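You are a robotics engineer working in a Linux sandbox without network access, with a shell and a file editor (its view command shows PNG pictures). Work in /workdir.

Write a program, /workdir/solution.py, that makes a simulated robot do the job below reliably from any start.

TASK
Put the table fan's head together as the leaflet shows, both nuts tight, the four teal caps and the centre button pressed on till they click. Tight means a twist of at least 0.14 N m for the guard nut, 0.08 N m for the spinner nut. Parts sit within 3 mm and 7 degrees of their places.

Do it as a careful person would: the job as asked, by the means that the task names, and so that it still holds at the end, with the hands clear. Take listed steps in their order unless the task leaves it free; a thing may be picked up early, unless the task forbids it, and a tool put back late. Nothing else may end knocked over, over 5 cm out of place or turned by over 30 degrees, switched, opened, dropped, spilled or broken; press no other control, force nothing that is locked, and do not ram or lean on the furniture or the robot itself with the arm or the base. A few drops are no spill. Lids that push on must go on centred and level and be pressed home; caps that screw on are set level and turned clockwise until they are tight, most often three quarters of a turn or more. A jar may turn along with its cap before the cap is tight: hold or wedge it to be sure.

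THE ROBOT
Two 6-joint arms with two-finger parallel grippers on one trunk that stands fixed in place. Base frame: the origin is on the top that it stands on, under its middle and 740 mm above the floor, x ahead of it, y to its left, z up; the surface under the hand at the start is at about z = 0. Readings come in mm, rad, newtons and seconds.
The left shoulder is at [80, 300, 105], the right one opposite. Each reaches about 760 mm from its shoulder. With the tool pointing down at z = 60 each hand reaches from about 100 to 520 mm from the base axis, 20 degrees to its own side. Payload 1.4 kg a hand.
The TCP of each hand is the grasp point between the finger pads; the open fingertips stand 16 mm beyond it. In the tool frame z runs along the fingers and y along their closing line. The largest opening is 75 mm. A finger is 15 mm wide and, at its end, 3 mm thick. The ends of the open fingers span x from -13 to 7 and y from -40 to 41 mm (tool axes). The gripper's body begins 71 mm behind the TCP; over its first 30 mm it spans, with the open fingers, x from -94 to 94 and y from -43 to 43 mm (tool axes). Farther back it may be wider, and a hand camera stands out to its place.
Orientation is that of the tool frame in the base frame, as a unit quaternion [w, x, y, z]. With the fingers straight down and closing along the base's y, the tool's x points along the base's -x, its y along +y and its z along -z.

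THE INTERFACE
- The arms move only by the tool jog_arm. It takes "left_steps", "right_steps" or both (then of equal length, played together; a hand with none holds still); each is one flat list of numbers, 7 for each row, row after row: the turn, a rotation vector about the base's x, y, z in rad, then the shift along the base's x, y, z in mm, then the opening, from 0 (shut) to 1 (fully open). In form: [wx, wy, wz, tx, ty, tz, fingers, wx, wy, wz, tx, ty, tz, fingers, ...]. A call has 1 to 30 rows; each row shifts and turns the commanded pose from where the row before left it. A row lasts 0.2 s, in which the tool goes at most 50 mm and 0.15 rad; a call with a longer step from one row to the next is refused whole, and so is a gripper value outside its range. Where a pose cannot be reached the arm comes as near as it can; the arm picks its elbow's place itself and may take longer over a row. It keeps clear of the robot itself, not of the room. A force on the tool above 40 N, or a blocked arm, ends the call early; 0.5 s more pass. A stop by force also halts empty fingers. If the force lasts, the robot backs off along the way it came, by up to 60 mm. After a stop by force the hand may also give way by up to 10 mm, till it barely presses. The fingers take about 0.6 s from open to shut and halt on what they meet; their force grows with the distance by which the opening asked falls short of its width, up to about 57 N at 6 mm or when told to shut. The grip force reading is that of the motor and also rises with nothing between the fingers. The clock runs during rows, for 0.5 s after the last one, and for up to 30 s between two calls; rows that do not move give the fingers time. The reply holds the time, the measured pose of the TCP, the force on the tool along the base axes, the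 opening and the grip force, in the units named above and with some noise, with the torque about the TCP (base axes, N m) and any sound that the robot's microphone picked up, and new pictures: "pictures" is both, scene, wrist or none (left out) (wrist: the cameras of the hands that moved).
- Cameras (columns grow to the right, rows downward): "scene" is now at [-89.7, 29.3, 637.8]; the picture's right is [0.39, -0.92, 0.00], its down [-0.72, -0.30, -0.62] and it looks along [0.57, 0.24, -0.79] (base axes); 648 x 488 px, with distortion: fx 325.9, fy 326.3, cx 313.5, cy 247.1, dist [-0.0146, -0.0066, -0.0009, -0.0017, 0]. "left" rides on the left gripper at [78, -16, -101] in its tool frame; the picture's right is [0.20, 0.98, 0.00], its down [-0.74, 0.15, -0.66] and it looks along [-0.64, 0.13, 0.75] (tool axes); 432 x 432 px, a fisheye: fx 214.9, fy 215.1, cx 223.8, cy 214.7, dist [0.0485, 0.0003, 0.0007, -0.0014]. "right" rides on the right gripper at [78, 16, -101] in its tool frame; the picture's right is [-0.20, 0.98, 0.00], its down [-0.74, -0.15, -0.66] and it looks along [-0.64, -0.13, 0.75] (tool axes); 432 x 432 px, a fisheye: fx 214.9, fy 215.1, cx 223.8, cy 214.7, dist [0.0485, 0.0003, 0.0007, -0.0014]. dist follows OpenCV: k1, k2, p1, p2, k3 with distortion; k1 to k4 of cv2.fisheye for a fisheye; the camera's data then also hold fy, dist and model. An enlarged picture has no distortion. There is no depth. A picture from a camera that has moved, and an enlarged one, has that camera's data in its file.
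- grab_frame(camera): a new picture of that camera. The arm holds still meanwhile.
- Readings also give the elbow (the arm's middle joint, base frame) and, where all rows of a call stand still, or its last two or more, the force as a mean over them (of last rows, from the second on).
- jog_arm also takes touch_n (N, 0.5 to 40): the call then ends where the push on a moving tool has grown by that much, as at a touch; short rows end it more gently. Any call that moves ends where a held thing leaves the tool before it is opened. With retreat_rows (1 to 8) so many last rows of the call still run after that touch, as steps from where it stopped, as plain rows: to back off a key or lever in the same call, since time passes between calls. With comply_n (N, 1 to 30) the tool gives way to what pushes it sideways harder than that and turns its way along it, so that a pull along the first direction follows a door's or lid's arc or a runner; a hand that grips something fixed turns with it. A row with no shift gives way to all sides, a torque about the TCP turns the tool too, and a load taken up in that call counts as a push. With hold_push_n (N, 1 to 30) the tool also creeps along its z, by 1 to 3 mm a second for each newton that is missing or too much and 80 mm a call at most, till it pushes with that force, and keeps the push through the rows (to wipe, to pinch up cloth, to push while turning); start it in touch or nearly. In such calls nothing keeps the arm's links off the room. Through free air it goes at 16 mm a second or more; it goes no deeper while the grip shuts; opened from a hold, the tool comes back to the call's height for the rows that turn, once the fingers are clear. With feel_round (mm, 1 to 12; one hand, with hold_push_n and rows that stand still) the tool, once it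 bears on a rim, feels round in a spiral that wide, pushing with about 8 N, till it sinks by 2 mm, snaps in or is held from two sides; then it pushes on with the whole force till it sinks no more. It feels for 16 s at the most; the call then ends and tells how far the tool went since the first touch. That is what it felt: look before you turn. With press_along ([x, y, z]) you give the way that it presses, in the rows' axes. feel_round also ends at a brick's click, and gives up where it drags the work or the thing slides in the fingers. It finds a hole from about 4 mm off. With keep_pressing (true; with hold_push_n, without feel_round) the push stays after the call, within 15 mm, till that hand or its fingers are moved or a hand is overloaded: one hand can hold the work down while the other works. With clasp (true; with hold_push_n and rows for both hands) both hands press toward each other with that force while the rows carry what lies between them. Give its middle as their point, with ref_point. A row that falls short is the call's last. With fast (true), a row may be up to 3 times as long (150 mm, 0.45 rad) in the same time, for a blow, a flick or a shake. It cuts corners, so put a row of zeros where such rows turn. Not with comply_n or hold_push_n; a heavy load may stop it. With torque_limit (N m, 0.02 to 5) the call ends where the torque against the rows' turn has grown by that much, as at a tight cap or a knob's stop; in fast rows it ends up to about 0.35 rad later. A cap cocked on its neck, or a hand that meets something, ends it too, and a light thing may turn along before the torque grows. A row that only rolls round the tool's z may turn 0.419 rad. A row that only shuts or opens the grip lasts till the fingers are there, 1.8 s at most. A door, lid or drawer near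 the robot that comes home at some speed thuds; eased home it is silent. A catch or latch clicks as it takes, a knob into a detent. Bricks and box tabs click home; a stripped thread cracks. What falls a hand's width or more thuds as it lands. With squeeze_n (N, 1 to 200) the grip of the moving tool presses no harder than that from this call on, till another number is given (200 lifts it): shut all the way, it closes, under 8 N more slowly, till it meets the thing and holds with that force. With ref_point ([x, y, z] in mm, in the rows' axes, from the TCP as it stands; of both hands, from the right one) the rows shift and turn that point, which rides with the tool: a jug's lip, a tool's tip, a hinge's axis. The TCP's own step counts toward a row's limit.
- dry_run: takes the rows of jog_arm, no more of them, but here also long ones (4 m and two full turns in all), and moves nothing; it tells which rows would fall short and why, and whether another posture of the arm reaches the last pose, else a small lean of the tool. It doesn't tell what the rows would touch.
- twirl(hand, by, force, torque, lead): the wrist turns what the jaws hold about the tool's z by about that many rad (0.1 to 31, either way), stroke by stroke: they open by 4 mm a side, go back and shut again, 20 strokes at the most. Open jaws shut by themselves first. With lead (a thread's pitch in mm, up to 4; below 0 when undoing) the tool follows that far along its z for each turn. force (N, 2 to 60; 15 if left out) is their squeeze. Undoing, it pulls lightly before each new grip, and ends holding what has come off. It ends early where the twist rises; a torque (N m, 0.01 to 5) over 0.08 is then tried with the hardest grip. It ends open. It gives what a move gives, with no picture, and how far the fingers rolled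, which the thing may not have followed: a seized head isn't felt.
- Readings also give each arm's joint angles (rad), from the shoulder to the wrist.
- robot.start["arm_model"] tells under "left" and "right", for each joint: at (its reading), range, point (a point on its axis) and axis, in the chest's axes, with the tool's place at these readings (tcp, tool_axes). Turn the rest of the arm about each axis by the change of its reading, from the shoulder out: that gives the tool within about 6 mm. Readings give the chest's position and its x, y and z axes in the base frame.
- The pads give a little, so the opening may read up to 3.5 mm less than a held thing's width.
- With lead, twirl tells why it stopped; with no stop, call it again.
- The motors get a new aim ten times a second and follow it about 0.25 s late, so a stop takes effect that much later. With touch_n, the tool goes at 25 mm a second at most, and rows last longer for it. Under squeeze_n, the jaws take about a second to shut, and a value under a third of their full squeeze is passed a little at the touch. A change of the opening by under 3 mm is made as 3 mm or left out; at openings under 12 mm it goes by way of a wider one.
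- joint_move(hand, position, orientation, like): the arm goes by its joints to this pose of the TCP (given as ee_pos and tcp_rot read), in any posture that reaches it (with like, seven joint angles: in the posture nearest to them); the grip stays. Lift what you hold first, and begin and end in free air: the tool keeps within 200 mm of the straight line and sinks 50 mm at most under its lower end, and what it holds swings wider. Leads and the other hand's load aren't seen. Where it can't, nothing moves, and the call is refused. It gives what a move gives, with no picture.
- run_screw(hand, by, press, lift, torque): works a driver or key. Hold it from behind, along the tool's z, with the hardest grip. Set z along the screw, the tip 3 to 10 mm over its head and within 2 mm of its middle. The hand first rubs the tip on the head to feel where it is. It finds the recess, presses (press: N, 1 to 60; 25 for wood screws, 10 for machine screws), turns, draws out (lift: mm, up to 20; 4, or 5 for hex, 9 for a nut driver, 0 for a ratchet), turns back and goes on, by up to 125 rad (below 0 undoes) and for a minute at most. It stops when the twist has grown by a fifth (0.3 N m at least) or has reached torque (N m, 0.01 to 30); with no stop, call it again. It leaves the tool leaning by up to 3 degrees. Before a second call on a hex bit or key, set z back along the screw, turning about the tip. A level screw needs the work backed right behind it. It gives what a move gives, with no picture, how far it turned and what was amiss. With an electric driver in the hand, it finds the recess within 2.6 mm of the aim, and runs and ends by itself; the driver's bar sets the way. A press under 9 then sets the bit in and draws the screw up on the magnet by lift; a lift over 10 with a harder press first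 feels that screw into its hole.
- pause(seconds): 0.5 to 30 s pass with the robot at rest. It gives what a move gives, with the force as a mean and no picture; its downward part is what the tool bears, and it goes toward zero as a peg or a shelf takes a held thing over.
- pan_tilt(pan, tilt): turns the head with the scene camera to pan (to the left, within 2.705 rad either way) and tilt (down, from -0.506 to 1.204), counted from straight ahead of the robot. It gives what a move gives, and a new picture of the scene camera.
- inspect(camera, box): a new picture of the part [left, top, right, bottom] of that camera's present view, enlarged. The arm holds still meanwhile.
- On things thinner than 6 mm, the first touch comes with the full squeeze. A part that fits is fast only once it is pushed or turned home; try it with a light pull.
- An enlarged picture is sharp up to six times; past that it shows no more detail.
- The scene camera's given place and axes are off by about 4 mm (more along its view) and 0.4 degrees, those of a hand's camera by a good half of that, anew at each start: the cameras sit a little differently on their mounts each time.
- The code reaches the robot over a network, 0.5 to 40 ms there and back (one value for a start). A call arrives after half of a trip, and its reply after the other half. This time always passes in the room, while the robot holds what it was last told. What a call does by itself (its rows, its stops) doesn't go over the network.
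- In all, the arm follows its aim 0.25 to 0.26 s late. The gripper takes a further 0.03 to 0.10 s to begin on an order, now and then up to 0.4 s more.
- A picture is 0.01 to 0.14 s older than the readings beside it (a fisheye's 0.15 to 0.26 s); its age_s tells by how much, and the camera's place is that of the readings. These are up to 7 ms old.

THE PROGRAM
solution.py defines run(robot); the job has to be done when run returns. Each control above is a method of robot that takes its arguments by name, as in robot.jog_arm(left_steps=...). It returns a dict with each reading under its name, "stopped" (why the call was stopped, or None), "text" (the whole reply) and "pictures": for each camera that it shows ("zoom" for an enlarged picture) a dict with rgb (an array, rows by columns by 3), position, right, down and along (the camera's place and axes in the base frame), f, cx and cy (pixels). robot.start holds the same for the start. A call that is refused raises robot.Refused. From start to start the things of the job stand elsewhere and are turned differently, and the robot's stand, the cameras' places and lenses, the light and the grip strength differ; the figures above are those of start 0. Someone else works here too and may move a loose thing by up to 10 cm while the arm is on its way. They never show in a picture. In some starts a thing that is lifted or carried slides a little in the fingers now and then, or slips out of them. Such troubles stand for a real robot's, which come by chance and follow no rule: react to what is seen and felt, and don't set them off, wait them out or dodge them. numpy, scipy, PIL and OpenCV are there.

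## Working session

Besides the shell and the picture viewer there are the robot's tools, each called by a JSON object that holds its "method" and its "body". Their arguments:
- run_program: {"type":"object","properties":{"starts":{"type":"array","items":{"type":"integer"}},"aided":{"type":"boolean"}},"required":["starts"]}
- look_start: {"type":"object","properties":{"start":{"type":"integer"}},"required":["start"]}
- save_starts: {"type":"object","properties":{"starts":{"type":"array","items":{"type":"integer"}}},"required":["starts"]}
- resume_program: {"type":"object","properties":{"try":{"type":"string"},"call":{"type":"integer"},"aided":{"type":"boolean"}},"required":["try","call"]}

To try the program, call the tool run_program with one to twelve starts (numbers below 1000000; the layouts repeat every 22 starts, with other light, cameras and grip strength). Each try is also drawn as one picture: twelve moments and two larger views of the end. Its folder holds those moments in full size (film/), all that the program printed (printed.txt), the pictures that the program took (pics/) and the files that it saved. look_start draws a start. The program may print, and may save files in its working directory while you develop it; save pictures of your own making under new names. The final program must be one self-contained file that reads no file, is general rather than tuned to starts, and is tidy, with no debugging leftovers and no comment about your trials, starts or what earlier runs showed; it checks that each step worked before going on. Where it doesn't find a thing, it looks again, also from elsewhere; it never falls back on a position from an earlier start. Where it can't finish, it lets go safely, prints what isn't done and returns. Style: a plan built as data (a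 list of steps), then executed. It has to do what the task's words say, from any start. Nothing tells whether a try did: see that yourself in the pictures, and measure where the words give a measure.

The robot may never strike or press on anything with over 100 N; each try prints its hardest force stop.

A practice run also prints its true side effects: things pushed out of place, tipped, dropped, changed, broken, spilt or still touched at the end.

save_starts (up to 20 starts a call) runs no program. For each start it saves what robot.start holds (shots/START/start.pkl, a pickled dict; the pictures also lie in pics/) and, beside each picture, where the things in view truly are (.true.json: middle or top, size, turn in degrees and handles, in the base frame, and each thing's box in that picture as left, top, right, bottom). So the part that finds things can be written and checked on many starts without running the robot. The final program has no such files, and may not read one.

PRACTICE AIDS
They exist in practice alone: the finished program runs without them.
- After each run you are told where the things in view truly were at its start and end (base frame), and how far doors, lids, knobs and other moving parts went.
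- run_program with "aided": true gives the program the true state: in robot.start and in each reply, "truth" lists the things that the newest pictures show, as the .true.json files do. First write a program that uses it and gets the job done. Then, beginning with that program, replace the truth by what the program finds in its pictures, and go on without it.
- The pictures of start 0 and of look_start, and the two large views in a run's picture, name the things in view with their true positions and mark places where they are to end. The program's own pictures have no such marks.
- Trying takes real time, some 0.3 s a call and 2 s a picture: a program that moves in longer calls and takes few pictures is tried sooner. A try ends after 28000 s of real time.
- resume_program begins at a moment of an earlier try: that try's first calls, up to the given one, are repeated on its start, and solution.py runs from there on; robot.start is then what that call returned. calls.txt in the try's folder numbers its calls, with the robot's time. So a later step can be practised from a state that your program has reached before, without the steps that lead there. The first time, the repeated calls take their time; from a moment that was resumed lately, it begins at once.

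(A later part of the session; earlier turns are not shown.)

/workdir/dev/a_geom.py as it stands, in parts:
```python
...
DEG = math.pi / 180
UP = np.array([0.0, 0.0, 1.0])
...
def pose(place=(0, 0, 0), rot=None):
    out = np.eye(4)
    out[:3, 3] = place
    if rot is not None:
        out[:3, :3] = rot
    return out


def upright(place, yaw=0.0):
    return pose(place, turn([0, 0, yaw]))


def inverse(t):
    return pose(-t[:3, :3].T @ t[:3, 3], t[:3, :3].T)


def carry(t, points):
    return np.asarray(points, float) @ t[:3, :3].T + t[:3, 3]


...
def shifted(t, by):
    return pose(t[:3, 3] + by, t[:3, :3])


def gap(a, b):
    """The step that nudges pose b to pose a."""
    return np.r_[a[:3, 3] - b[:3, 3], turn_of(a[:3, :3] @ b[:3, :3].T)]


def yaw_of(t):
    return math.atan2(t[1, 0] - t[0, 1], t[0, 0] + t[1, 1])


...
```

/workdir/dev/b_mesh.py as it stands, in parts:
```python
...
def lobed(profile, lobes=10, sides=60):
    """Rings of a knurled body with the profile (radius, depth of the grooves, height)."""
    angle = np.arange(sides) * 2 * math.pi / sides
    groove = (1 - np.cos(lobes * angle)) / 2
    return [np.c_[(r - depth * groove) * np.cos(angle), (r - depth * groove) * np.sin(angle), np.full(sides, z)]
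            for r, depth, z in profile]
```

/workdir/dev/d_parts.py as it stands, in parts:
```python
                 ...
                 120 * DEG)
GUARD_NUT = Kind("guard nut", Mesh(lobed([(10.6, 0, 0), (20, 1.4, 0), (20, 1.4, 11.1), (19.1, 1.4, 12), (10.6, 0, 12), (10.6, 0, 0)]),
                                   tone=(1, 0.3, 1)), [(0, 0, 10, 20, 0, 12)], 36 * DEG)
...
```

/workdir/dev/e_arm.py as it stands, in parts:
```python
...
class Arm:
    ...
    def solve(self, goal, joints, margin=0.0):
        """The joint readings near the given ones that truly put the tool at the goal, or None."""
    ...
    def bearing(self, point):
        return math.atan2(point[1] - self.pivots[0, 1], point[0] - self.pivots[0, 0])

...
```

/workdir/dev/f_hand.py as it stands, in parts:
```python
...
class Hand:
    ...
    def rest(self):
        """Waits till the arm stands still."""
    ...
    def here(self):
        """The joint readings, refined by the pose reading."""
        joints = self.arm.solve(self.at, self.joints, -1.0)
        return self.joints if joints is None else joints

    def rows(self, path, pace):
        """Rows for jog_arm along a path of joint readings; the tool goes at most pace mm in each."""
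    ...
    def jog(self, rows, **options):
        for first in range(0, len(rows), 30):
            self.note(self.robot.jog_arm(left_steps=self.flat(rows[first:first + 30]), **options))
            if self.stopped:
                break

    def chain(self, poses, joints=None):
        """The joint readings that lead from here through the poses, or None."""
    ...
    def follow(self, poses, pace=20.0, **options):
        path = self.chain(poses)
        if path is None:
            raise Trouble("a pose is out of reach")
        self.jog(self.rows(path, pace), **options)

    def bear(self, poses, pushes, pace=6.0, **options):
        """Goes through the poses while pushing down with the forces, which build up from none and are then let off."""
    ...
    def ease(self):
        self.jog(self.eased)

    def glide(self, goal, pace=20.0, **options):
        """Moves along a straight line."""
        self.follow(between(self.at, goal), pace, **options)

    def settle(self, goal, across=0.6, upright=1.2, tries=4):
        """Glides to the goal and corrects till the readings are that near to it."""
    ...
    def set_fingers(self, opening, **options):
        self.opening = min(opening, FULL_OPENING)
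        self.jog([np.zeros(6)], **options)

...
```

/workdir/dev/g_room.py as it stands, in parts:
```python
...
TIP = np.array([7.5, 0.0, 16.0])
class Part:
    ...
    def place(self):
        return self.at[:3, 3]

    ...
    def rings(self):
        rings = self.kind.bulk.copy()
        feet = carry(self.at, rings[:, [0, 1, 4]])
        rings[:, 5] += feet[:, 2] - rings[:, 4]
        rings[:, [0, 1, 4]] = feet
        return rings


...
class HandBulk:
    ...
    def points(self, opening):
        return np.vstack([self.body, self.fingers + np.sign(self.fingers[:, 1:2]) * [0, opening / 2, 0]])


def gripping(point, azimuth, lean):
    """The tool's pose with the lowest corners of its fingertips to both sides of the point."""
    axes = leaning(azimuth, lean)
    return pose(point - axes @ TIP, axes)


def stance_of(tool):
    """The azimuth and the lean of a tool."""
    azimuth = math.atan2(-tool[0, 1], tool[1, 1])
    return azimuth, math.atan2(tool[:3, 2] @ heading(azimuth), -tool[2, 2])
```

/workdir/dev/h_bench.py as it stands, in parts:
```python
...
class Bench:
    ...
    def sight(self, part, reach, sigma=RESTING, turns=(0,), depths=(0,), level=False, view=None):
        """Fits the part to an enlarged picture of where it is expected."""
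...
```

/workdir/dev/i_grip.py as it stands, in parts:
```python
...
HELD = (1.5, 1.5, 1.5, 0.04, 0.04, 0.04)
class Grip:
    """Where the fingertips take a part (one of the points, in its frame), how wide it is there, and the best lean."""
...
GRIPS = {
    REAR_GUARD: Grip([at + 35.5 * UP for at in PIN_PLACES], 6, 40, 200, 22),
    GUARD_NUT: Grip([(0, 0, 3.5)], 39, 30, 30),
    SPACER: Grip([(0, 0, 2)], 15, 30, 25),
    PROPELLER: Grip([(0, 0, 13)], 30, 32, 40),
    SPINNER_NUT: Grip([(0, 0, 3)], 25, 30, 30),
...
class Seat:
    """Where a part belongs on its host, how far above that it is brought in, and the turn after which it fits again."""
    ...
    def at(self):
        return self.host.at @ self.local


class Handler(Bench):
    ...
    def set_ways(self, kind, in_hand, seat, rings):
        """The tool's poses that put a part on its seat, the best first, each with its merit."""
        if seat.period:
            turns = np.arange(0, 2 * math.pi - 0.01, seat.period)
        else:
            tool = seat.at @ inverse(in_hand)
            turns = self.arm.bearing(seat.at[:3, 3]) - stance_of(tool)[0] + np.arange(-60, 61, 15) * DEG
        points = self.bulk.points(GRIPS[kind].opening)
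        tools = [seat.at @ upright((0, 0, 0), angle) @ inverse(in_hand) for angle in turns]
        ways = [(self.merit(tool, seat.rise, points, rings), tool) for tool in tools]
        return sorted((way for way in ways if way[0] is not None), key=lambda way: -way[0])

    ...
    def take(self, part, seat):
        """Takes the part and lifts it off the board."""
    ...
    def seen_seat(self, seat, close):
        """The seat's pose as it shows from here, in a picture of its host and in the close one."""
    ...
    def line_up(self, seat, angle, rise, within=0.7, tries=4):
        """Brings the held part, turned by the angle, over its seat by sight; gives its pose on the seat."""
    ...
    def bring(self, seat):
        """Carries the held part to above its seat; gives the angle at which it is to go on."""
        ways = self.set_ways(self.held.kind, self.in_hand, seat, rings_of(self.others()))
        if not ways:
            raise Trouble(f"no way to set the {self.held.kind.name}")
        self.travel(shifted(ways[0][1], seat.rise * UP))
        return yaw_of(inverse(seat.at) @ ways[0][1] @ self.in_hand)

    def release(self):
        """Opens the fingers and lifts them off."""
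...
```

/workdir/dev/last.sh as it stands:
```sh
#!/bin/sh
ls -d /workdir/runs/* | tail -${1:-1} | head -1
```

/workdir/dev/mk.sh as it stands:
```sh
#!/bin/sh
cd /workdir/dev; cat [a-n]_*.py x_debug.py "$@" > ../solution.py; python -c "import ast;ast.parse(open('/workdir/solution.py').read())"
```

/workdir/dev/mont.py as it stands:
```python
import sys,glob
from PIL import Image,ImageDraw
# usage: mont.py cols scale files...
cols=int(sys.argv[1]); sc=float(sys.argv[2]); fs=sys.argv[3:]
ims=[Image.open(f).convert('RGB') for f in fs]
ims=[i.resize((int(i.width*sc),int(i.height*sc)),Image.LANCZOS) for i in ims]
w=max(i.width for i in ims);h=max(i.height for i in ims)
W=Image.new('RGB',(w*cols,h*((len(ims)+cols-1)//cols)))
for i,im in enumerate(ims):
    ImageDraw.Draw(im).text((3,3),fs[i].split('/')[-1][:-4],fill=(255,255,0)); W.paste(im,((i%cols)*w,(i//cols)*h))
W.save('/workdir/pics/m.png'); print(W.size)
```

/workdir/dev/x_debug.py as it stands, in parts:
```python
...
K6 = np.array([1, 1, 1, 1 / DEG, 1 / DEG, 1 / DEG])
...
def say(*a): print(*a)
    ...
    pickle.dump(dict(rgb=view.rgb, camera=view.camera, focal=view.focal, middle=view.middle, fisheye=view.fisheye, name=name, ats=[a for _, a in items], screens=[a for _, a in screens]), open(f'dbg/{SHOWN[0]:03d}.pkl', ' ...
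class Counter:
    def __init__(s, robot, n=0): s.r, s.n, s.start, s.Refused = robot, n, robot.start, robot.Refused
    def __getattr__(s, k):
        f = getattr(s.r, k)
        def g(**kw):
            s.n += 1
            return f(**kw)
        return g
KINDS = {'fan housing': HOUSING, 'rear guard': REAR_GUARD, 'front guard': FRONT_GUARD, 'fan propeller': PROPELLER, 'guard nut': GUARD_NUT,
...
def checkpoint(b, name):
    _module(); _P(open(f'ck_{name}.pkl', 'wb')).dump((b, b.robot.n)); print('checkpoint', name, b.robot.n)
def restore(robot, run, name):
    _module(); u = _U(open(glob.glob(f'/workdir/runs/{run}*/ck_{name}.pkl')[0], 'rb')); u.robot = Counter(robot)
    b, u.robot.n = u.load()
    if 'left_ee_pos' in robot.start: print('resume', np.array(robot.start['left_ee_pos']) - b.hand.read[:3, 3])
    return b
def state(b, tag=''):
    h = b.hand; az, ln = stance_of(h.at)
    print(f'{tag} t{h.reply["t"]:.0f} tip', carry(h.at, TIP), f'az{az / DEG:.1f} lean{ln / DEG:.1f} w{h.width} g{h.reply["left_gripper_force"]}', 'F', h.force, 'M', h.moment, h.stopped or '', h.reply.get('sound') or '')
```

```bash
cd /workdir; cat $(sh dev/last.sh)/printed.txt | head -30; ls $(sh dev/last.sh)/dbg | tail -1
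```

```text
resume [0.20 0.20 0.00]
take guard nut merit 34.0 [-5.61 30.00]
 seen 0.56 [-0.46 -0.52 0.90 0.03 -0.04 -0.04]
 seen 0.43 [0.32 -0.48 -0.21 0.10 -0.45 -0.10]
 down t171 tip [440.77 261.40 15.35] az-5.3 lean29.9 w52.6 g0.1 F [-0.30 -0.40 0.00] M [-0.01 0.02 -0.03]  
 shut t173 tip [440.80 261.86 14.77] az-5.3 lean30.0 w37.8 g27.9 F [-0.30 0.50 0.00] M [0.00 0.02 0.01]  
 lifted t174 tip [438.96 261.30 25.47] az-5.4 lean29.7 w37.8 g28.2 F [-0.50 -1.00 -1.10] M [0.05 0.05 0.05]  
 held 0.45 [0.35 0.78 0.45 0.34 -0.84 0.57]
 held 0.50 [-0.37 -0.24 -0.04 -0.34 0.52 0.01]
 host 0.54 [0.19 1.07 0.64 -0.18 -0.03 0.01]
 miss [0.20 0.32 -1.30 0.19 -0.49 0.00]
 held 0.45 [-0.04 0.00 0.06 0.30 -0.14 0.08]
 host 0.53 [0.08 1.67 1.11 -0.23 0.12 0.07]
 miss [-1.06 1.66 -0.46 -0.49 -0.77 0.00]
 held 0.39 [-0.01 0.04 0.20 0.33 -0.38 0.34]
 host 0.53 [0.07 2.06 1.04 -0.32 0.33 0.18]
 miss [0.30 0.79 -0.85 -0.35 0.78 -0.00]
 held 0.41 [-0.12 -0.09 0.01 -0.13 0.10 0.16]
 host 0.51 [0.18 2.45 0.46 -0.10 0.09 0.18]
 miss [-0.35 0.84 -1.45 0.46 -0.17 -0.00]
 held 0.42 [0.24 0.15 -0.18 0.12 0.04 0.05]
 host 0.56 [-0.16 1.79 0.66 -0.20 0.27 0.26]
 miss [-0.44 -0.41 1.47 -0.08 -0.11 0.00]
checkpoint nut_hover 252
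down t202 tip [509.04 101.38 84.06] az21.1 lean28.4 w37.8 g28.4 F [-0.90 0.10 2.90] M [-0.17 -0.25 -0.03]  
 held 0.42 [0.00 0.00 -0.11 0.26 -0.54 -0.27]
 host 0.63 [-0.52 2.01 -0.09 0.04 0.04 0.21]
 miss [0.45 0.15 -5.84 -0.23 -0.31 -0.00]
eased t204 tip [509.68 102.34 84.66] az21.2 lean28.6 w37.8 g27.8 F [-0.20 0.10 -2.10] M [0.01 0.03 0.00]  
checkpoint nut_down 257
023.pkl
```

```bash
cd /workdir/dev; d=$(sh last.sh); python mont.py 3 0.6 $d/dbg/002.jpg $d/dbg/012.jpg $d/dbg/013.jpg $d/dbg/014.jpg $d/dbg/022.jpg $d/dbg/023.jpg
```

```text
(1164, 776)
```

View /workdir/pics/m.png

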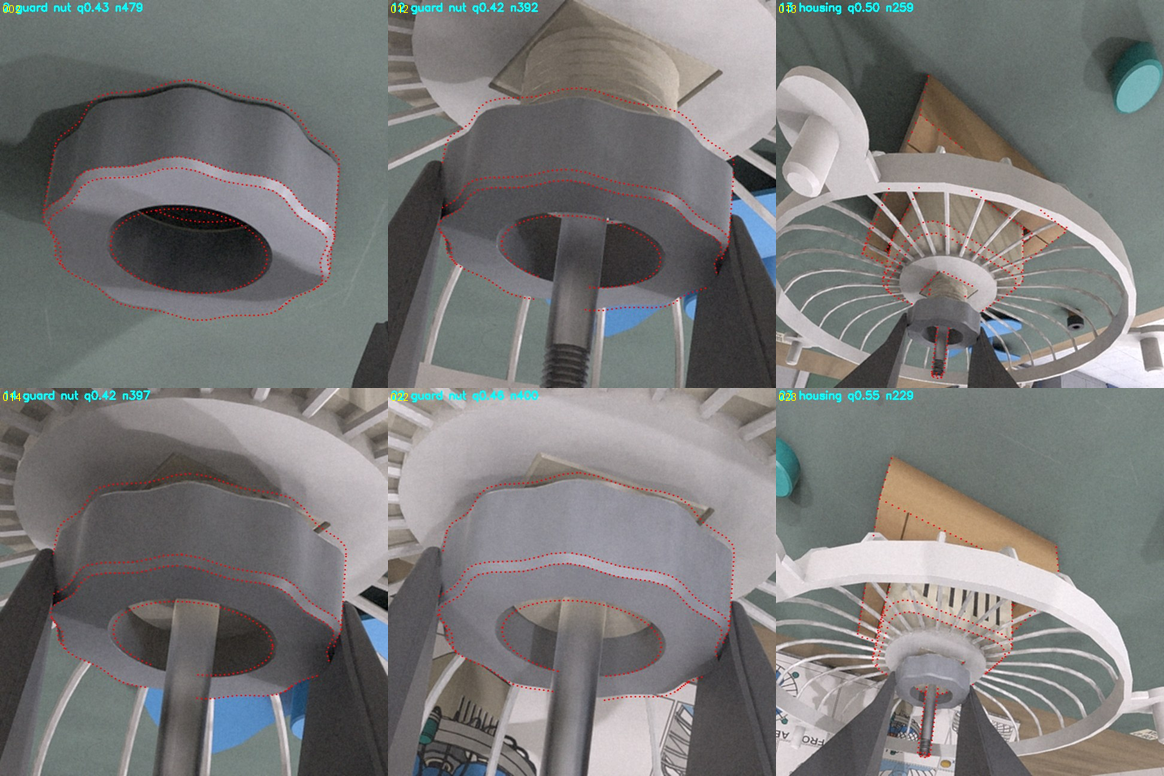

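```bash
cd /workdir/dev; python - <<'E'
s=open('d_parts.py').read()
s=s.replace("lobed([(10.6, 0, 0), (20, 1.4, 0), (20, 1.4, 11.1),","lobed([(10.6, 0, 0), (19.1, 1.4, 0), (20, 1.4, 0.9), (20, 1.4, 11.1),")
open('d_parts.py','w').write(s)
E
cat > x3.py <<'E'
def about(tool, point, angle):
    return pose(point) @ upright((0, 0, 0), angle) @ pose(-point) @ tool
def run(robot):
    b = restore(robot, '019', 'nut_turned'); h = b.hand; robot = b.robot; arm = b.arm
    P = {p.kind.name: p for p in b.parts}; H = P['housing']; G = P['rear guard']; N = P['guard nut']
    seat = Seat(H, 65 * UP, 58); az0 = arm.bearing(H.place); z = 82
    for k in range(11):
        h.set_fingers(50); b.held = None
        point = np.r_[H.place[:2], z + 4.5]; az = stance_of(h.at)[0]
        h.follow([gripping(point, a, 30 * DEG) for a in np.linspace(az, az0 + 58 * DEG, 13)], 30); h.settle(gripping(point, az0 + 58 * DEG, 30 * DEG), 1.5, 1.5, 2)
        N.at = upright(np.r_[H.place[:2], z], 0)
        fit, v = b.sight(N, 3, (2, 2, 2, .01, .01, .3), turns=np.arange(4) * 9 * DEG); N.at = fit.at
        print('nut', f'{fit.quality:.2f}', gap(fit.at, b.seen_seat(seat, v)) * K6)
        checkpoint(b, f'stroke{k}')
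        h.set_fingers(0, squeeze_n=12); state(b, 'grip')
        path = h.chain([gripping(point, a, 30 * DEG) for a in np.linspace(az0 + 58 * DEG, az0 - 58 * DEG, 24)[1:]])
        h.jog(h.rows(path, 20) + [np.zeros(6)] * 3, torque_limit=0.2); state(b, 'turned'); z = max(76, z - 0.64)
        if h.stopped: print(h.reply['text'][:200]); break
E
sh mk.sh x3.py
```

```text
(no output)
```

{"method": "resume_program", "body": {"try": "019_start0", "call": 280, "aided": true}}

```text
start 0: the program ran to its end; ended at 434 s after 123 calls; force stops 0; side effects: fan lock nut is still touched; picture: runs/020_start0/film.png
truly, at the start (base frame, mm): rear guard middle [775.0, 83.0, 35.0], turned -180.0 degrees; shaft spacer middle [535.0, 260.0, 24.0], turned -180.0 degrees; fan propeller middle [642.0, 231.0, 21.0], turned 180.0 degrees; front guard middle [221.0, 73.0, 32.0], turned 77.0 degrees; guard nut middle [490.0, 205.0, 17.0], turned 180.0 degrees; spinner nut middle [357.0, 158.0, 20.0], turned -179.0 degrees; guard cap middle [386.0, 199.0, 18.0], turned -38.0 degrees; guard cap middle [357.0, 261.0, 18.0], turned -67.0 degrees; guard cap middle [420.0, 123.0, 18.0], turned 45.0 degrees; guard cap middle [345.0, 224.0, 18.0], turned 142.0 degrees; centre button middle [228.0, 245.0, 18.0], turned 93.0 degrees; fan job board middle [510.0, 145.0, 21.0], turned 180.0 degrees; fan head leaflet middle [500.0, -171.0, 133.0], turned 177.0 degrees; fan housing middle [510.0, 100.0, 69.0], turned 180.0 degrees
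truly, at the end (base frame, mm): rear guard middle [510.0, 100.0, 97.0], turned 179.0 degrees; shaft spacer middle [535.0, 260.0, 24.0], turned 180.0 degrees; fan propeller middle [642.0, 231.0, 21.0], turned 180.0 degrees; front guard middle [221.0, 73.0, 32.0], turned 77.0 degrees; guard nut middle [510.0, 100.0, 84.0], turned -88.0 degrees; spinner nut middle [357.0, 158.0, 20.0], turned -179.0 degrees; guard cap middle [386.0, 199.0, 18.0], turned -38.0 degrees; guard cap middle [357.0, 261.0, 18.0], turned -67.0 degrees; guard cap middle [420.0, 123.0, 18.0], turned 45.0 degrees; guard cap middle [345.0, 224.0, 18.0], turned 142.0 degrees; centre button middle [228.0, 245.0, 18.0], turned 93.0 degrees; fan housing middle [510.0, 100.0, 69.0], turned 179.0 degrees; fan job board middle [510.0, 145.0, 21.0], turned 180.0 degrees; fan head leaflet middle [500.0, -171.0, 133.0], turned 177.0 degrees
5 83.19] az34.0 lean29.9 w39.2 g11.4 F [-1.50 0.40 1.30] M [0.03 -0.01 0.01]  
turned t299 tip [509.85 101.23 82.90] az-81.5 lean29.1 w39.2 g11.1 F [-1.20 -0.20 0.20] M [0.08 -0.21 0.04]  
 host 0.58 [-0.59 1.33 0.51 -0.26 0.06 -0.27]
nut 0.46 [0.24 0.26 4.06 -0.06 -0.07 -172.31]
checkpoint stroke4 336
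grip t316 tip [508.31 100.32 84.74] az34.1 lean30.1 w39.2 g14.3 F [-0.40 0.20 0.00] M [-0.02 0.00 -0.03]  
turned t321 tip [509.76 100.48 84.41] az-82.0 lean29.1 w39.2 g14.8 F [-0.70 0.80 0.50] M [0.04 -0.18 0.02]  
 host 0.55 [-0.09 2.22 0.32 -0.42 -0.05 -0.05]
nut 0.49 [0.36 0.42 3.67 0.39 -0.43 -179.83]
checkpoint stroke5 347
grip t335 tip [507.85 100.96 83.01] az34.1 lean30.1 w38.9 g15.0 F [0.50 -1.40 1.30] M [0.06 0.09 -0.03]  
turned t340 tip [509.67 101.54 82.48] az-82.0 lean29.0 w38.6 g13.6 F [-1.70 -0.20 0.20] M [0.06 -0.13 0.00]  
 host 0.54 [-0.21 2.07 0.44 -0.38 0.04 -0.36]
nut 0.45 [0.19 0.20 3.49 0.09 -0.44 -150.15]
checkpoint stroke6 357
grip t353 tip [507.70 100.82 80.87] az34.5 lean29.6 w38.4 g15.3 F [-0.90 1.70 0.10] M [-0.15 -0.16 -0.03]  
turned t358 tip [509.97 101.91 80.96] az-82.3 lean28.8 w38.4 g14.7 F [-1.60 -0.10 -0.50] M [0.08 -0.16 -0.07]  
 host 0.54 [0.04 2.52 0.59 -0.24 0.02 0.13]
nut 0.53 [0.42 0.41 3.09 0.34 -0.03 -158.58]
checkpoint stroke7 372
grip t375 tip [508.25 101.06 85.10] az33.9 lean30.3 w38.1 g15.4 F [0.70 0.20 0.70] M [0.02 0.00 0.01]  
turned t381 tip [509.46 101.03 84.65] az-81.9 lean29.5 w38.1 g15.3 F [-1.50 0.40 0.70] M [0.00 -0.21 0.02]  
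 host 0.54 [-0.09 1.48 0.66 -0.25 -0.08 -0.36]
nut 0.50 [0.32 0.32 2.79 0.42 -0.17 -167.52]
checkpoint stroke8 379
grip t390 tip [509.81 101.31 78.99] az34.2 lean30.3 w38.6 g14.5 F [-1.60 1.20 0.70] M [-0.16 -0.06 0.02]  
turned t396 tip [509.81 99.39 79.13] az-82.1 lean29.1 w38.6 g13.9 F [-2.00 1.20 0.30] M [-0.04 -0.18 0.02]  
 host 0.52 [-0.07 1.75 0.44 -0.27 0.02 -0.43]
nut 0.47 [0.42 0.40 2.42 0.21 -0.27 -141.23]
checkpoint stroke9 392
grip t411 tip [509.58 101.75 80.01] az34.3 lean30.2 w38.9 g14.3 F [-2.20 1.30 0.50] M [-0.20 -0.12 0.05]  
turned t417 tip [509.65 99.61 80.28] az-82.1 lean29.3 w38.6 g14.1 F [-1.80 0.10 -0.30] M [0.01 -0.20 0.03]  
 host 0.50 [0.10 1.89 0.35 -0.22 -0.01 -0.48]
nut 0.46 [0.28 0.27 2.17 0.13 -0.11 -150.57]
checkpoint stroke10 401
grip t428 tip [509.30 101.44 78.27] az34.5 lean30.0 w39.2 g12.8 F [0.00 0.20 -0.50] M [0.00 0.02 0.01]  
turned t434 tip [509.73 100.33 78.22] az-81.8 lean28.8 w38.9 g12.2 F [-2.50 0.80 0.00] M [0.00 -0.20 0.03]
```

```bash
cd /workdir; grep -E "^nut|turned" $(sh dev/last.sh)/printed.txt | head -12
```

```text
nut 0.48 [0.02 0.13 5.43 0.33 -0.23 -173.61]
turned t244 tip [510.51 100.56 85.61] az-81.9 lean29.2 w38.6 g14.1 F [-1.10 -0.30 -0.20] M [-0.02 -0.16 0.02]  
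nut 0.48 [0.18 0.24 5.02 0.20 0.57 176.76]
turned t262 tip [509.58 101.46 82.85] az-81.8 lean28.8 w38.9 g14.2 F [-1.60 -0.60 -1.00] M [0.01 -0.22 0.01]  
nut 0.51 [0.28 0.27 4.70 0.17 -0.09 -155.24]
turned t280 tip [509.32 99.82 82.92] az-81.9 lean29.5 w39.2 g8.2 F [-0.60 -0.60 -0.40] M [0.04 -0.10 0.05]  
nut 0.48 [0.43 0.44 4.27 0.06 -0.17 -164.70]
turned t299 tip [509.85 101.23 82.90] az-81.5 lean29.1 w39.2 g11.1 F [-1.20 -0.20 0.20] M [0.08 -0.21 0.04]  
nut 0.46 [0.24 0.26 4.06 -0.06 -0.07 -172.31]
turned t321 tip [509.76 100.48 84.41] az-82.0 lean29.1 w39.2 g14.8 F [-0.70 0.80 0.50] M [0.04 -0.18 0.02]  
nut 0.49 [0.36 0.42 3.67 0.39 -0.43 -179.83]
turned t340 tip [509.67 101.54 82.48] az-82.0 lean29.0 w38.6 g13.6 F [-1.70 -0.20 0.20] M [0.06 -0.13 0.00]  
```

```bash
cd /workdir/dev; cat > x3.py <<'E'
def run(robot):
    b = restore(robot, '020', 'stroke10'); h = b.hand; robot = b.robot; arm = b.arm
    P = {p.kind.name: p for p in b.parts}; H = P['housing']; G = P['rear guard']; N = P['guard nut']
    seat = Seat(H, 65 * UP, 58); az0 = arm.bearing(H.place); z = 78
    def ready():
        h.set_fingers(50)
        point = np.r_[H.place[:2], z + 4.5]; az = stance_of(h.at)[0]
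        h.follow([gripping(point, a, 30 * DEG) for a in np.linspace(az, az0 + 58 * DEG, 13)], 30); h.settle(gripping(point, az0 + 58 * DEG, 30 * DEG), 1.5, 1.5, 2)
        N.at = upright(np.r_[H.place[:2], z], 0)
        fit, v = b.sight(N, 3, (2, 2, 2, .01, .01, .3), turns=np.arange(4) * 9 * DEG); N.at = fit.at
        print('nut', f'{fit.quality:.2f}', gap(fit.at, seat.at)[:3], yaw_of(fit.at) / DEG % 36)
        return point
    for k in range(11):
        point = ready()
        checkpoint(b, f'stroke{k}')
        h.set_fingers(0, squeeze_n=12)
        path = h.chain([gripping(point, a, 30 * DEG) for a in np.linspace(az0 + 58 * DEG, az0 - 58 * DEG, 24)[1:]])
        h.jog(h.rows(path, 20) + [np.zeros(6)] * 3, torque_limit=0.2); state(b, 'turned'); z = max(76, z - 0.32)
        if h.stopped: print(h.reply['text'][:200]); break
    h.rest(); state(b, 'rest')
    point = ready(); checkpoint(b, 'tight')
    h.set_fingers(0, squeeze_n=200); t0 = h.at; az = stance_of(t0)[0]; q = h.here(); c = carry(t0, TIP)
    for k in range(1, 16):
        q2 = arm.solve(gripping(c, az - k * 2 * DEG, stance_of(t0)[1]), q); h.jog(h.rows([q, q2], 5) + [np.zeros(6)] * 4); q = q2
        print(k * 2, f'{(stance_of(h.at)[0] - az) / DEG:.1f}', h.moment, h.width, h.stopped, h.reply.get('sound'), [l for l in h.reply['text'].split('\n') if 'sound' in l or 'hear' in l])
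E
sh mk.sh x3.py; grep stroke10 $(sh last.sh)/printed.txt
```

```text
checkpoint stroke10 401
```

{"method": "resume_program", "body": {"try": "020_start0", "call": 401, "aided": true}}

```text
start 0: the program ran to its end; ended at 624 s after 110 calls; force stops 0; side effects: fan lock nut is still touched; picture: runs/021_start0/film.png
truly, at the start (base frame, mm): rear guard middle [775.0, 83.0, 35.0], turned -180.0 degrees; shaft spacer middle [535.0, 260.0, 24.0], turned -180.0 degrees; fan propeller middle [642.0, 231.0, 21.0], turned 180.0 degrees; front guard middle [221.0, 73.0, 32.0], turned 77.0 degrees; guard nut middle [490.0, 205.0, 17.0], turned 180.0 degrees; spinner nut middle [357.0, 158.0, 20.0], turned -179.0 degrees; guard cap middle [386.0, 199.0, 18.0], turned -38.0 degrees; guard cap middle [357.0, 261.0, 18.0], turned -67.0 degrees; guard cap middle [420.0, 123.0, 18.0], turned 45.0 degrees; guard cap middle [345.0, 224.0, 18.0], turned 142.0 degrees; centre button middle [228.0, 245.0, 18.0], turned 93.0 degrees; fan job board middle [510.0, 145.0, 21.0], turned 180.0 degrees; fan head leaflet middle [500.0, -171.0, 133.0], turned 177.0 degrees; fan housing middle [510.0, 100.0, 69.0], turned 180.0 degrees
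truly, at the end (base frame, mm): rear guard middle [510.0, 101.0, 97.0], turned 178.0 degrees; shaft spacer middle [535.0, 260.0, 24.0], turned 180.0 degrees; fan propeller middle [642.0, 231.0, 21.0], turned 180.0 degrees; front guard middle [221.0, 73.0, 32.0], turned 77.0 degrees; guard nut middle [510.0, 100.0, 82.0], turned 89.0 degrees; spinner nut middle [357.0, 158.0, 20.0], turned -179.0 degrees; guard cap middle [386.0, 199.0, 18.0], turned -38.0 degrees; guard cap middle [357.0, 261.0, 18.0], turned -67.0 degrees; guard cap middle [420.0, 123.0, 18.0], turned 45.0 degrees; guard cap middle [345.0, 224.0, 18.0], turned 142.0 degrees; centre button middle [228.0, 245.0, 18.0], turned 93.0 degrees; fan housing middle [510.0, 100.0, 69.0], turned 178.0 degrees; fan job board middle [510.0, 145.0, 21.0], turned 180.0 degrees; fan head leaflet middle [500.0, -171.0, 133.0], turned 177.0 degrees
 0.04]  
nut 0.47 [0.86 3.28 2.03] 12.34345680802354
checkpoint stroke2 424
turned t475 tip [509.70 100.91 79.95] az-81.9 lean28.9 w39.2 g14.3 F [-0.90 0.10 0.20] M [0.00 0.02 -0.01]  
nut 0.49 [0.66 3.62 1.79] 4.833642996567423
checkpoint stroke3 433
turned t494 tip [509.57 101.59 79.80] az-81.6 lean29.2 w38.9 g10.2 F [-2.80 -0.20 -0.40] M [0.09 -0.16 -0.01]  
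nut 0.49 [0.35 2.92 1.62] 34.7762052501482
checkpoint stroke4 443
turned t513 tip [509.85 100.83 78.38] az-81.9 lean28.6 w38.4 g14.4 F [0.00 -0.40 -1.10] M [0.14 -0.15 0.04]  
nut 0.48 [0.56 3.25 1.23] 28.39677484318815
checkpoint stroke5 453
turned t532 tip [510.48 100.47 78.26] az-81.8 lean29.1 w38.1 g12.6 F [-1.00 0.80 0.60] M [0.04 -0.16 0.01]  
nut 0.52 [-0.17 2.27 0.86] 18.538698429271896
checkpoint stroke6 462
turned t550 tip [510.26 99.66 78.96] az-81.9 lean29.2 w38.6 g13.9 F [-0.40 0.00 0.10] M [-0.06 -0.25 0.05]  
nut 0.50 [-0.35 1.63 0.78] 8.632121145288556
checkpoint stroke7 470
turned t567 tip [510.06 100.09 79.13] az-82.0 lean29.5 w38.9 g13.7 F [-1.90 0.30 0.60] M [-0.01 -0.23 0.00]  
nut 0.52 [0.30 2.67 0.26] 0.22147826331665288
checkpoint stroke8 485
turned t590 tip [509.13 101.04 82.76] az-30.9 lean29.7 w39.2 g12.2 F [0.90 -0.90 0.50] M [0.13 -0.05 0.03] stopped in row 14 (left hand): the torque grew by the amount asked; the commanded pose is now the measured one 
t: 589.8
left_ee_pos: [509.2, 101.0, 99.1]
left_tcp_rot: [0.248, 0.266, 0.93, -0.06]
left_force: [0.9, -0.9, 0.5]
left_moment: [0.13, -0.05, 0.03]
left_gripper_width: 39.2
left_gripper_force: 12.2
lef
rest t591 tip [509.14 101.00 82.70] az-31.1 lean29.8 w39.2 g12.7 F [0.00 1.50 0.20] M [-0.01 0.01 0.02] stopped in row 14 (left hand): the torque grew by the amount asked; the commanded pose is now the measured one 
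nut 0.63 [-0.06 1.62 -0.04] 6.656846136472773
checkpoint tight 495
2 -1.6 [0.34 0.22 0.13] 38.1 None None []
4 -3.0 [0.24 0.16 0.20] 38.1 None None []
6 -5.1 [0.22 0.13 0.19] 38.1 None None []
8 -7.4 [0.42 0.23 0.31] 38.1 None None []
10 -8.7 [0.25 0.02 0.27] 38.1 None None []
12 -10.6 [0.18 0.01 0.30] 38.1 None None []
14 -12.0 [0.26 0.02 0.37] 38.1 None None []
16 -14.1 [0.22 0.14 0.34] 38.1 None None []
18 -15.9 [0.19 -0.04 0.44] 38.1 None None []
20 -17.8 [0.20 0.06 0.39] 38.1 None None []
22 -19.4 [0.17 -0.02 0.44] 38.1 None None []
24 -21.1 [0.49 -0.05 0.65] 38.1 None None []
26 -23.0 [0.27 0.09 0.55] 38.1 None None []
28 -24.9 [0.25 -0.07 0.60] 38.1 None None []
30 -26.3 [0.14 -0.11 0.64] 38.1 None None []
```

```bash
cd /workdir/dev; cat > x3.py <<'E'
def run(robot):
    b = restore(robot, '021', 'tight'); h = b.hand; robot = b.robot; arm = b.arm
    h.set_fingers(0, squeeze_n=200); t0 = h.at; az = stance_of(t0)[0]; q = h.here(); c = carry(t0, TIP)
    for k in range(1, 19):
        q2 = arm.solve(gripping(c, az - k * 6 * DEG, stance_of(t0)[1]), q); h.jog(h.rows([q, q2], 5) + [np.zeros(6)] * 4); q = q2
        print(k * 6, f'{(stance_of(h.at)[0] - az) / DEG:.1f}', h.moment, h.width, h.stopped, [k for k in h.reply if k[:4] not in ('left', 'righ', 'ches', 'head')])
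E
sh mk.sh x3.py
```

```text
(no output)
```

{"method": "resume_program", "body": {"try": "021_start0", "call": 495, "aided": true}}

```text
start 0: the program ran to its end; ended at 627 s after 19 calls; force stops 0; side effects: fan housing is still touched; picture: runs/022_start0/film.png
truly, at the start (base frame, mm): rear guard middle [775.0, 83.0, 35.0], turned -180.0 degrees; shaft spacer middle [535.0, 260.0, 24.0], turned -180.0 degrees; fan propeller middle [642.0, 231.0, 21.0], turned 180.0 degrees; front guard middle [221.0, 73.0, 32.0], turned 77.0 degrees; guard nut middle [490.0, 205.0, 17.0], turned 180.0 degrees; spinner nut middle [357.0, 158.0, 20.0], turned -179.0 degrees; guard cap middle [386.0, 199.0, 18.0], turned -38.0 degrees; guard cap middle [357.0, 261.0, 18.0], turned -67.0 degrees; guard cap middle [420.0, 123.0, 18.0], turned 45.0 degrees; guard cap middle [345.0, 224.0, 18.0], turned 142.0 degrees; centre button middle [228.0, 245.0, 18.0], turned 93.0 degrees; fan job board middle [510.0, 145.0, 21.0], turned 180.0 degrees; fan head leaflet middle [500.0, -171.0, 133.0], turned 177.0 degrees; fan housing middle [510.0, 100.0, 69.0], turned 180.0 degrees
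truly, at the end (base frame, mm): rear guard middle [510.0, 100.0, 97.0], turned 178.0 degrees; shaft spacer middle [535.0, 260.0, 24.0], turned 180.0 degrees; fan propeller middle [642.0, 231.0, 21.0], turned 180.0 degrees; front guard middle [221.0, 73.0, 32.0], turned 77.0 degrees; guard nut middle [510.0, 100.0, 82.0], turned 74.0 degrees; spinner nut middle [357.0, 158.0, 20.0], turned -179.0 degrees; guard cap middle [386.0, 199.0, 18.0], turned -38.0 degrees; guard cap middle [357.0, 261.0, 18.0], turned -67.0 degrees; guard cap middle [420.0, 123.0, 18.0], turned 45.0 degrees; guard cap middle [345.0, 224.0, 18.0], turned 142.0 degrees; centre button middle [228.0, 245.0, 18.0], turned 93.0 degrees; fan housing middle [510.0, 100.0, 69.0], turned 179.0 degrees; fan job board middle [510.0, 145.0, 21.0], turned 180.0 degrees; fan head leaflet middle [500.0, -171.0, 133.0], turned 177.0 degrees
resume [-0.10 0.00 0.20]
6 -5.4 [0.24 0.10 0.17] 38.1 None ['stopped', 'text', 't', 'truth', 'pictures']
12 -10.7 [0.28 0.24 0.31] 38.1 None ['stopped', 'text', 't', 'truth', 'pictures']
18 -16.0 [0.42 0.08 0.44] 38.1 None ['stopped', 'text', 't', 'truth', 'pictures']
24 -21.4 [0.30 0.20 0.51] 38.1 None ['stopped', 'text', 't', 'truth', 'pictures']
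30 -26.5 [0.44 -0.11 0.69] 38.1 None ['stopped', 'text', 't', 'truth', 'pictures']
36 -31.3 [0.20 -0.05 0.85] 38.4 None ['stopped', 'text', 't', 'truth', 'pictures']
42 -36.9 [0.20 -0.06 0.95] 38.4 None ['stopped', 'text', 't', 'truth', 'pictures']
48 -43.1 [0.04 0.06 0.82] 38.6 None ['stopped', 'text', 't', 'truth', 'pictures']
54 -50.9 [0.04 0.05 0.41] 38.4 None ['stopped', 'text', 't', 'truth', 'pictures']
60 -56.7 [0.04 0.11 0.57] 37.5 None ['stopped', 'text', 't', 'truth', 'pictures']
66 -61.3 [0.08 -0.16 0.82] 37.5 None ['stopped', 'text', 't', 'truth', 'pictures']
72 -66.2 [0.18 0.06 0.96] 37.8 None ['stopped', 'text', 't', 'truth', 'pictures']
78 -71.8 [0.06 0.12 1.08] 37.8 None ['stopped', 'text', 't', 'truth', 'pictures']
84 -79.3 [0.05 0.10 0.84] 38.1 None ['stopped', 'text', 't', 'truth', 'pictures']
90 -87.7 [-0.01 -0.02 0.49] 36.4 None ['stopped', 'text', 't', 'truth', 'pictures']
96 -93.0 [0.03 0.12 0.60] 36.4 None ['stopped', 'text', 't', 'truth', 'pictures']
102 -102.5 [-0.01 0.14 0.09] 2.8 stopped in row 3 (left hand): the held thing left the tool; the commanded pose is now the measured one ['stopped', 'text', 't', 'stopped in row 3 (left hand)', 'truth', 'pictures']
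108 -107.9 [0.01 0.01 0.02] 2.8 None ['stopped', 'text', 't', 'truth', 'pictures']
```

```bash
cd /workdir/dev; python - <<'E'
s=open('x_debug.py').read()
s=s.replace("""            s.n += 1
            return f(**kw)
""","""            s.n += 1; t = time.time(); r = f(**kw); e = SPENT.setdefault(k, [0, 0.]); e[0] += 1; e[1] += time.time() - t
            if k == 'jog_arm' and r['text'].count('\\n') > 20: print('   >>', [l for l in r['text'].split('\\n') if l[:4] not in ('left', 'righ', 'ches', 'head') and l[:2] != 't:'])
            return r
""").replace("class Counter:","SPENT = {}; T0 = time.time()\ndef spent(): print('spent', {k: (n, round(t)) for k, (n, t) in SPENT.items()}, round(time.time() - T0), 'cpu', round(time.process_time()))\nclass Counter:")
s=s.replace("r['text'].count('\\n') > 20","any(l[:4] not in ('left', 'righ', 'ches', 'head', '') and l[:2] != 't:' for l in r['text'].split('\\n'))")
open('x_debug.py','w').write(s)
E
cat > x3.py <<'E'
def insert(b, seat, entry, push=3.0):
    h = b.hand; part = b.held
    a = b.bring(seat); home = b.line_up(seat, a, entry + 5)
    checkpoint(b, part.kind.name.split()[0] + '_hover')
    tool = lambda rise: home @ pose(rise * UP) @ inverse(b.in_hand)
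    h.bear([tool(entry - 2)] * 2, [0, push], 3); h.rest(); state(b, 'entry'); print(' rise', (h.at @ b.in_hand)[2, 3] - home[2, 3]); b.line_up(seat, a, 0, tries=0)
    reached = (h.at @ b.in_hand)[2, 3] - home[2, 3]
    h.ease(); state(b, 'eased')
    if entry > 15:
        h.bear([tool(r) for r in np.linspace(entry - 5, -2, 4)] + [tool(-2)], [0] * 4 + [1.5], 5); h.rest(); state(b, 'down'); b.line_up(seat, a, 0, tries=0); h.ease()
    return a
def look(b, part, seat):
    fit, v = b.sight(part, 3, HELD); say(part.kind.name, f'{fit.quality:.2f}', gap(fit.at, b.seen_seat(seat, v)) * K6)
    part.at = seat.host.at @ upright(seat.local[:3, 3], yaw_of(inverse(seat.host.at) @ fit.at))
def run(robot):
    b = restore(robot, '021', 'tight'); h = b.hand; robot = b.robot; arm = b.arm
    P = {p.kind.name: p for p in b.parts}; H = P['housing']; G = P['rear guard']; N = P['guard nut']
    h.set_fingers(0, squeeze_n=30); t0 = h.at; az, ln = stance_of(t0); c = carry(t0, TIP)
    h.follow([gripping(c, az - k * 4 * DEG, ln) for k in range(1, 6)]); h.jog([np.zeros(6)] * 3); state(b, 'tight'); h.glide(gripping(c, az - 16 * DEG, ln)); h.set_fingers(53); h.glide(shifted(h.at, 22 * UP))
    N.at = H.at @ upright(65 * UP, 0)
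    for name, z, entry in (('spacer', 77, 38), ('propeller', 87, 28)):
        seat = Seat(H, z * UP, entry + 8); part = P[name]
        b.take(part, seat); insert(b, seat, entry); b.release(); look(b, part, seat); checkpoint(b, name); spent()
    seat = Seat(H, 107 * UP, 16); part = P['spinner nut']
    b.take(part, seat); insert(b, seat, 8); checkpoint(b, 'spinner_on'); spent()
E
sh mk.sh x3.py
```

```text
(no output)
```

{"method": "resume_program", "body": {"try": "021_start0", "call": 495, "aided": true}}

```text
start 0: the program crashed; ended at 623 s after 25 calls; force stops 0; side effects: fan spacer is still touched; picture: runs/023_start0/film.png
truly, at the start (base frame, mm): rear guard middle [775.0, 83.0, 35.0], turned -180.0 degrees; shaft spacer middle [535.0, 260.0, 24.0], turned -180.0 degrees; fan propeller middle [642.0, 231.0, 21.0], turned 180.0 degrees; front guard middle [221.0, 73.0, 32.0], turned 77.0 degrees; guard nut middle [490.0, 205.0, 17.0], turned 180.0 degrees; spinner nut middle [357.0, 158.0, 20.0], turned -179.0 degrees; guard cap middle [386.0, 199.0, 18.0], turned -38.0 degrees; guard cap middle [357.0, 261.0, 18.0], turned -67.0 degrees; guard cap middle [420.0, 123.0, 18.0], turned 45.0 degrees; guard cap middle [345.0, 224.0, 18.0], turned 142.0 degrees; centre button middle [228.0, 245.0, 18.0], turned 93.0 degrees; fan job board middle [510.0, 145.0, 21.0], turned 180.0 degrees; fan head leaflet middle [500.0, -171.0, 133.0], turned 177.0 degrees; fan housing middle [510.0, 100.0, 69.0], turned 180.0 degrees
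truly, at the end (base frame, mm): rear guard middle [510.0, 100.0, 97.0], turned 178.0 degrees; shaft spacer middle [533.0, 260.0, 35.0], turned -180.0 degrees; fan propeller middle [642.0, 231.0, 21.0], turned 180.0 degrees; front guard middle [221.0, 73.0, 32.0], turned 77.0 degrees; guard nut middle [510.0, 100.0, 82.0], turned 99.0 degrees; spinner nut middle [357.0, 158.0, 20.0], turned -179.0 degrees; guard cap middle [386.0, 199.0, 18.0], turned -38.0 degrees; guard cap middle [357.0, 261.0, 18.0], turned -67.0 degrees; guard cap middle [420.0, 123.0, 18.0], turned 45.0 degrees; guard cap middle [345.0, 224.0, 18.0], turned 142.0 degrees; centre button middle [228.0, 245.0, 18.0], turned 93.0 degrees; fan job board middle [510.0, 145.0, 21.0], turned 180.0 degrees; fan housing middle [510.0, 100.0, 69.0], turned 179.0 degrees; fan head leaflet middle [500.0, -171.0, 133.0], turned 177.0 degrees
resume [0.10 -0.20 -0.10]
tight t603 tip [509.15 101.09 78.68] az16.8 lean30.7 w38.6 g28.4 F [-0.90 1.30 1.50] M [-0.21 -0.04 0.35]  
take spacer merit 33.5 [-4.80 30.00]
 seen 0.95 [-0.26 1.78 1.07 0.00 -0.25 -2.01]
 seen 0.94 [0.23 0.12 -0.05 0.09 -0.25 0.67]
 down t619 tip [535.62 261.76 22.94] az-4.7 lean30.2 w28.6 g0.0 F [0.50 -0.60 0.10] M [-0.01 0.03 0.03]  
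 shut t620 tip [535.90 262.00 20.73] az-4.8 lean30.1 w14.0 g20.6 F [0.10 0.40 -0.60] M [0.00 0.01 0.03]  
 lifted t622 tip [533.25 262.20 31.75] az-4.8 lean29.5 w14.0 g20.7 F [-0.60 0.90 -1.60] M [0.02 0.02 -0.03]  
 held 0.90 [0.11 0.44 0.09 0.25 0.20 -0.25]
Traceback (most recent call last):
  File "solution.py", line 1212, in run
    b.take(part, seat); insert(b, seat, entry); b.release(); look(b, part, seat); checkpoint(b, name); spent()
                        ~~~~~~^^^^^^^^^^^^^^^^
  File "solution.py", line 1192, in insert
    a = b.bring(seat); home = b.line_up(seat, a, entry + 5)
  File "solution.py", line 1125, in bring
    raise Trouble(f"no way to set the {self.held.kind.name}")
<run_path>.Trouble: no way to set the spacer
```

```bash
cd /workdir; cat $(sh dev/last.sh)/printed.txt | grep -v host | head -48
```

```text
resume [0.10 -0.20 -0.10]
tight t603 tip [509.15 101.09 78.68] az16.8 lean30.7 w38.6 g28.4 F [-0.90 1.30 1.50] M [-0.21 -0.04 0.35]  
take spacer merit 33.5 [-4.80 30.00]
 seen 0.95 [-0.26 1.78 1.07 0.00 -0.25 -2.01]
 seen 0.94 [0.23 0.12 -0.05 0.09 -0.25 0.67]
 down t619 tip [535.62 261.76 22.94] az-4.7 lean30.2 w28.6 g0.0 F [0.50 -0.60 0.10] M [-0.01 0.03 0.03]  
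 shut t620 tip [535.90 262.00 20.73] az-4.8 lean30.1 w14.0 g20.6 F [0.10 0.40 -0.60] M [0.00 0.01 0.03]  
 lifted t622 tip [533.25 262.20 31.75] az-4.8 lean29.5 w14.0 g20.7 F [-0.60 0.90 -1.60] M [0.02 0.02 -0.03]  
 held 0.90 [0.11 0.44 0.09 0.25 0.20 -0.25]
Traceback (most recent call last):
  File "solution.py", line 1212, in run
    b.take(part, seat); insert(b, seat, entry); b.release(); look(b, part, seat); checkpoint(b, name); spent()
                        ~~~~~~^^^^^^^^^^^^^^^^
  File "solution.py", line 1192, in insert
    a = b.bring(seat); home = b.line_up(seat, a, entry + 5)
  File "solution.py", line 1125, in bring
    raise Trouble(f"no way to set the {self.held.kind.name}")
<run_path>.Trouble: no way to set the spacer
```

```bash
cd /workdir/dev; python - <<'E'
s=open('i_grip.py').read()
s=s.replace("""        points = self.bulk.points(GRIPS[kind].opening)
        tools""","""        points, rings = self.bulk.points(GRIPS[kind].opening), rings[rings[:, 5] > seat.at[2, 3] + 2]
        tools""")
s=s.replace("SPACER: Grip([(0, 0, 2)]","SPACER: Grip([(0, 0, 3)]")
open('i_grip.py','w').write(s)
s=open('x_debug.py').read()
s+='''
import atexit; atexit.register(spent)
'''
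open('x_debug.py','w').write(s)
E
sh mk.sh x3.py
```

```text
(no output)
```

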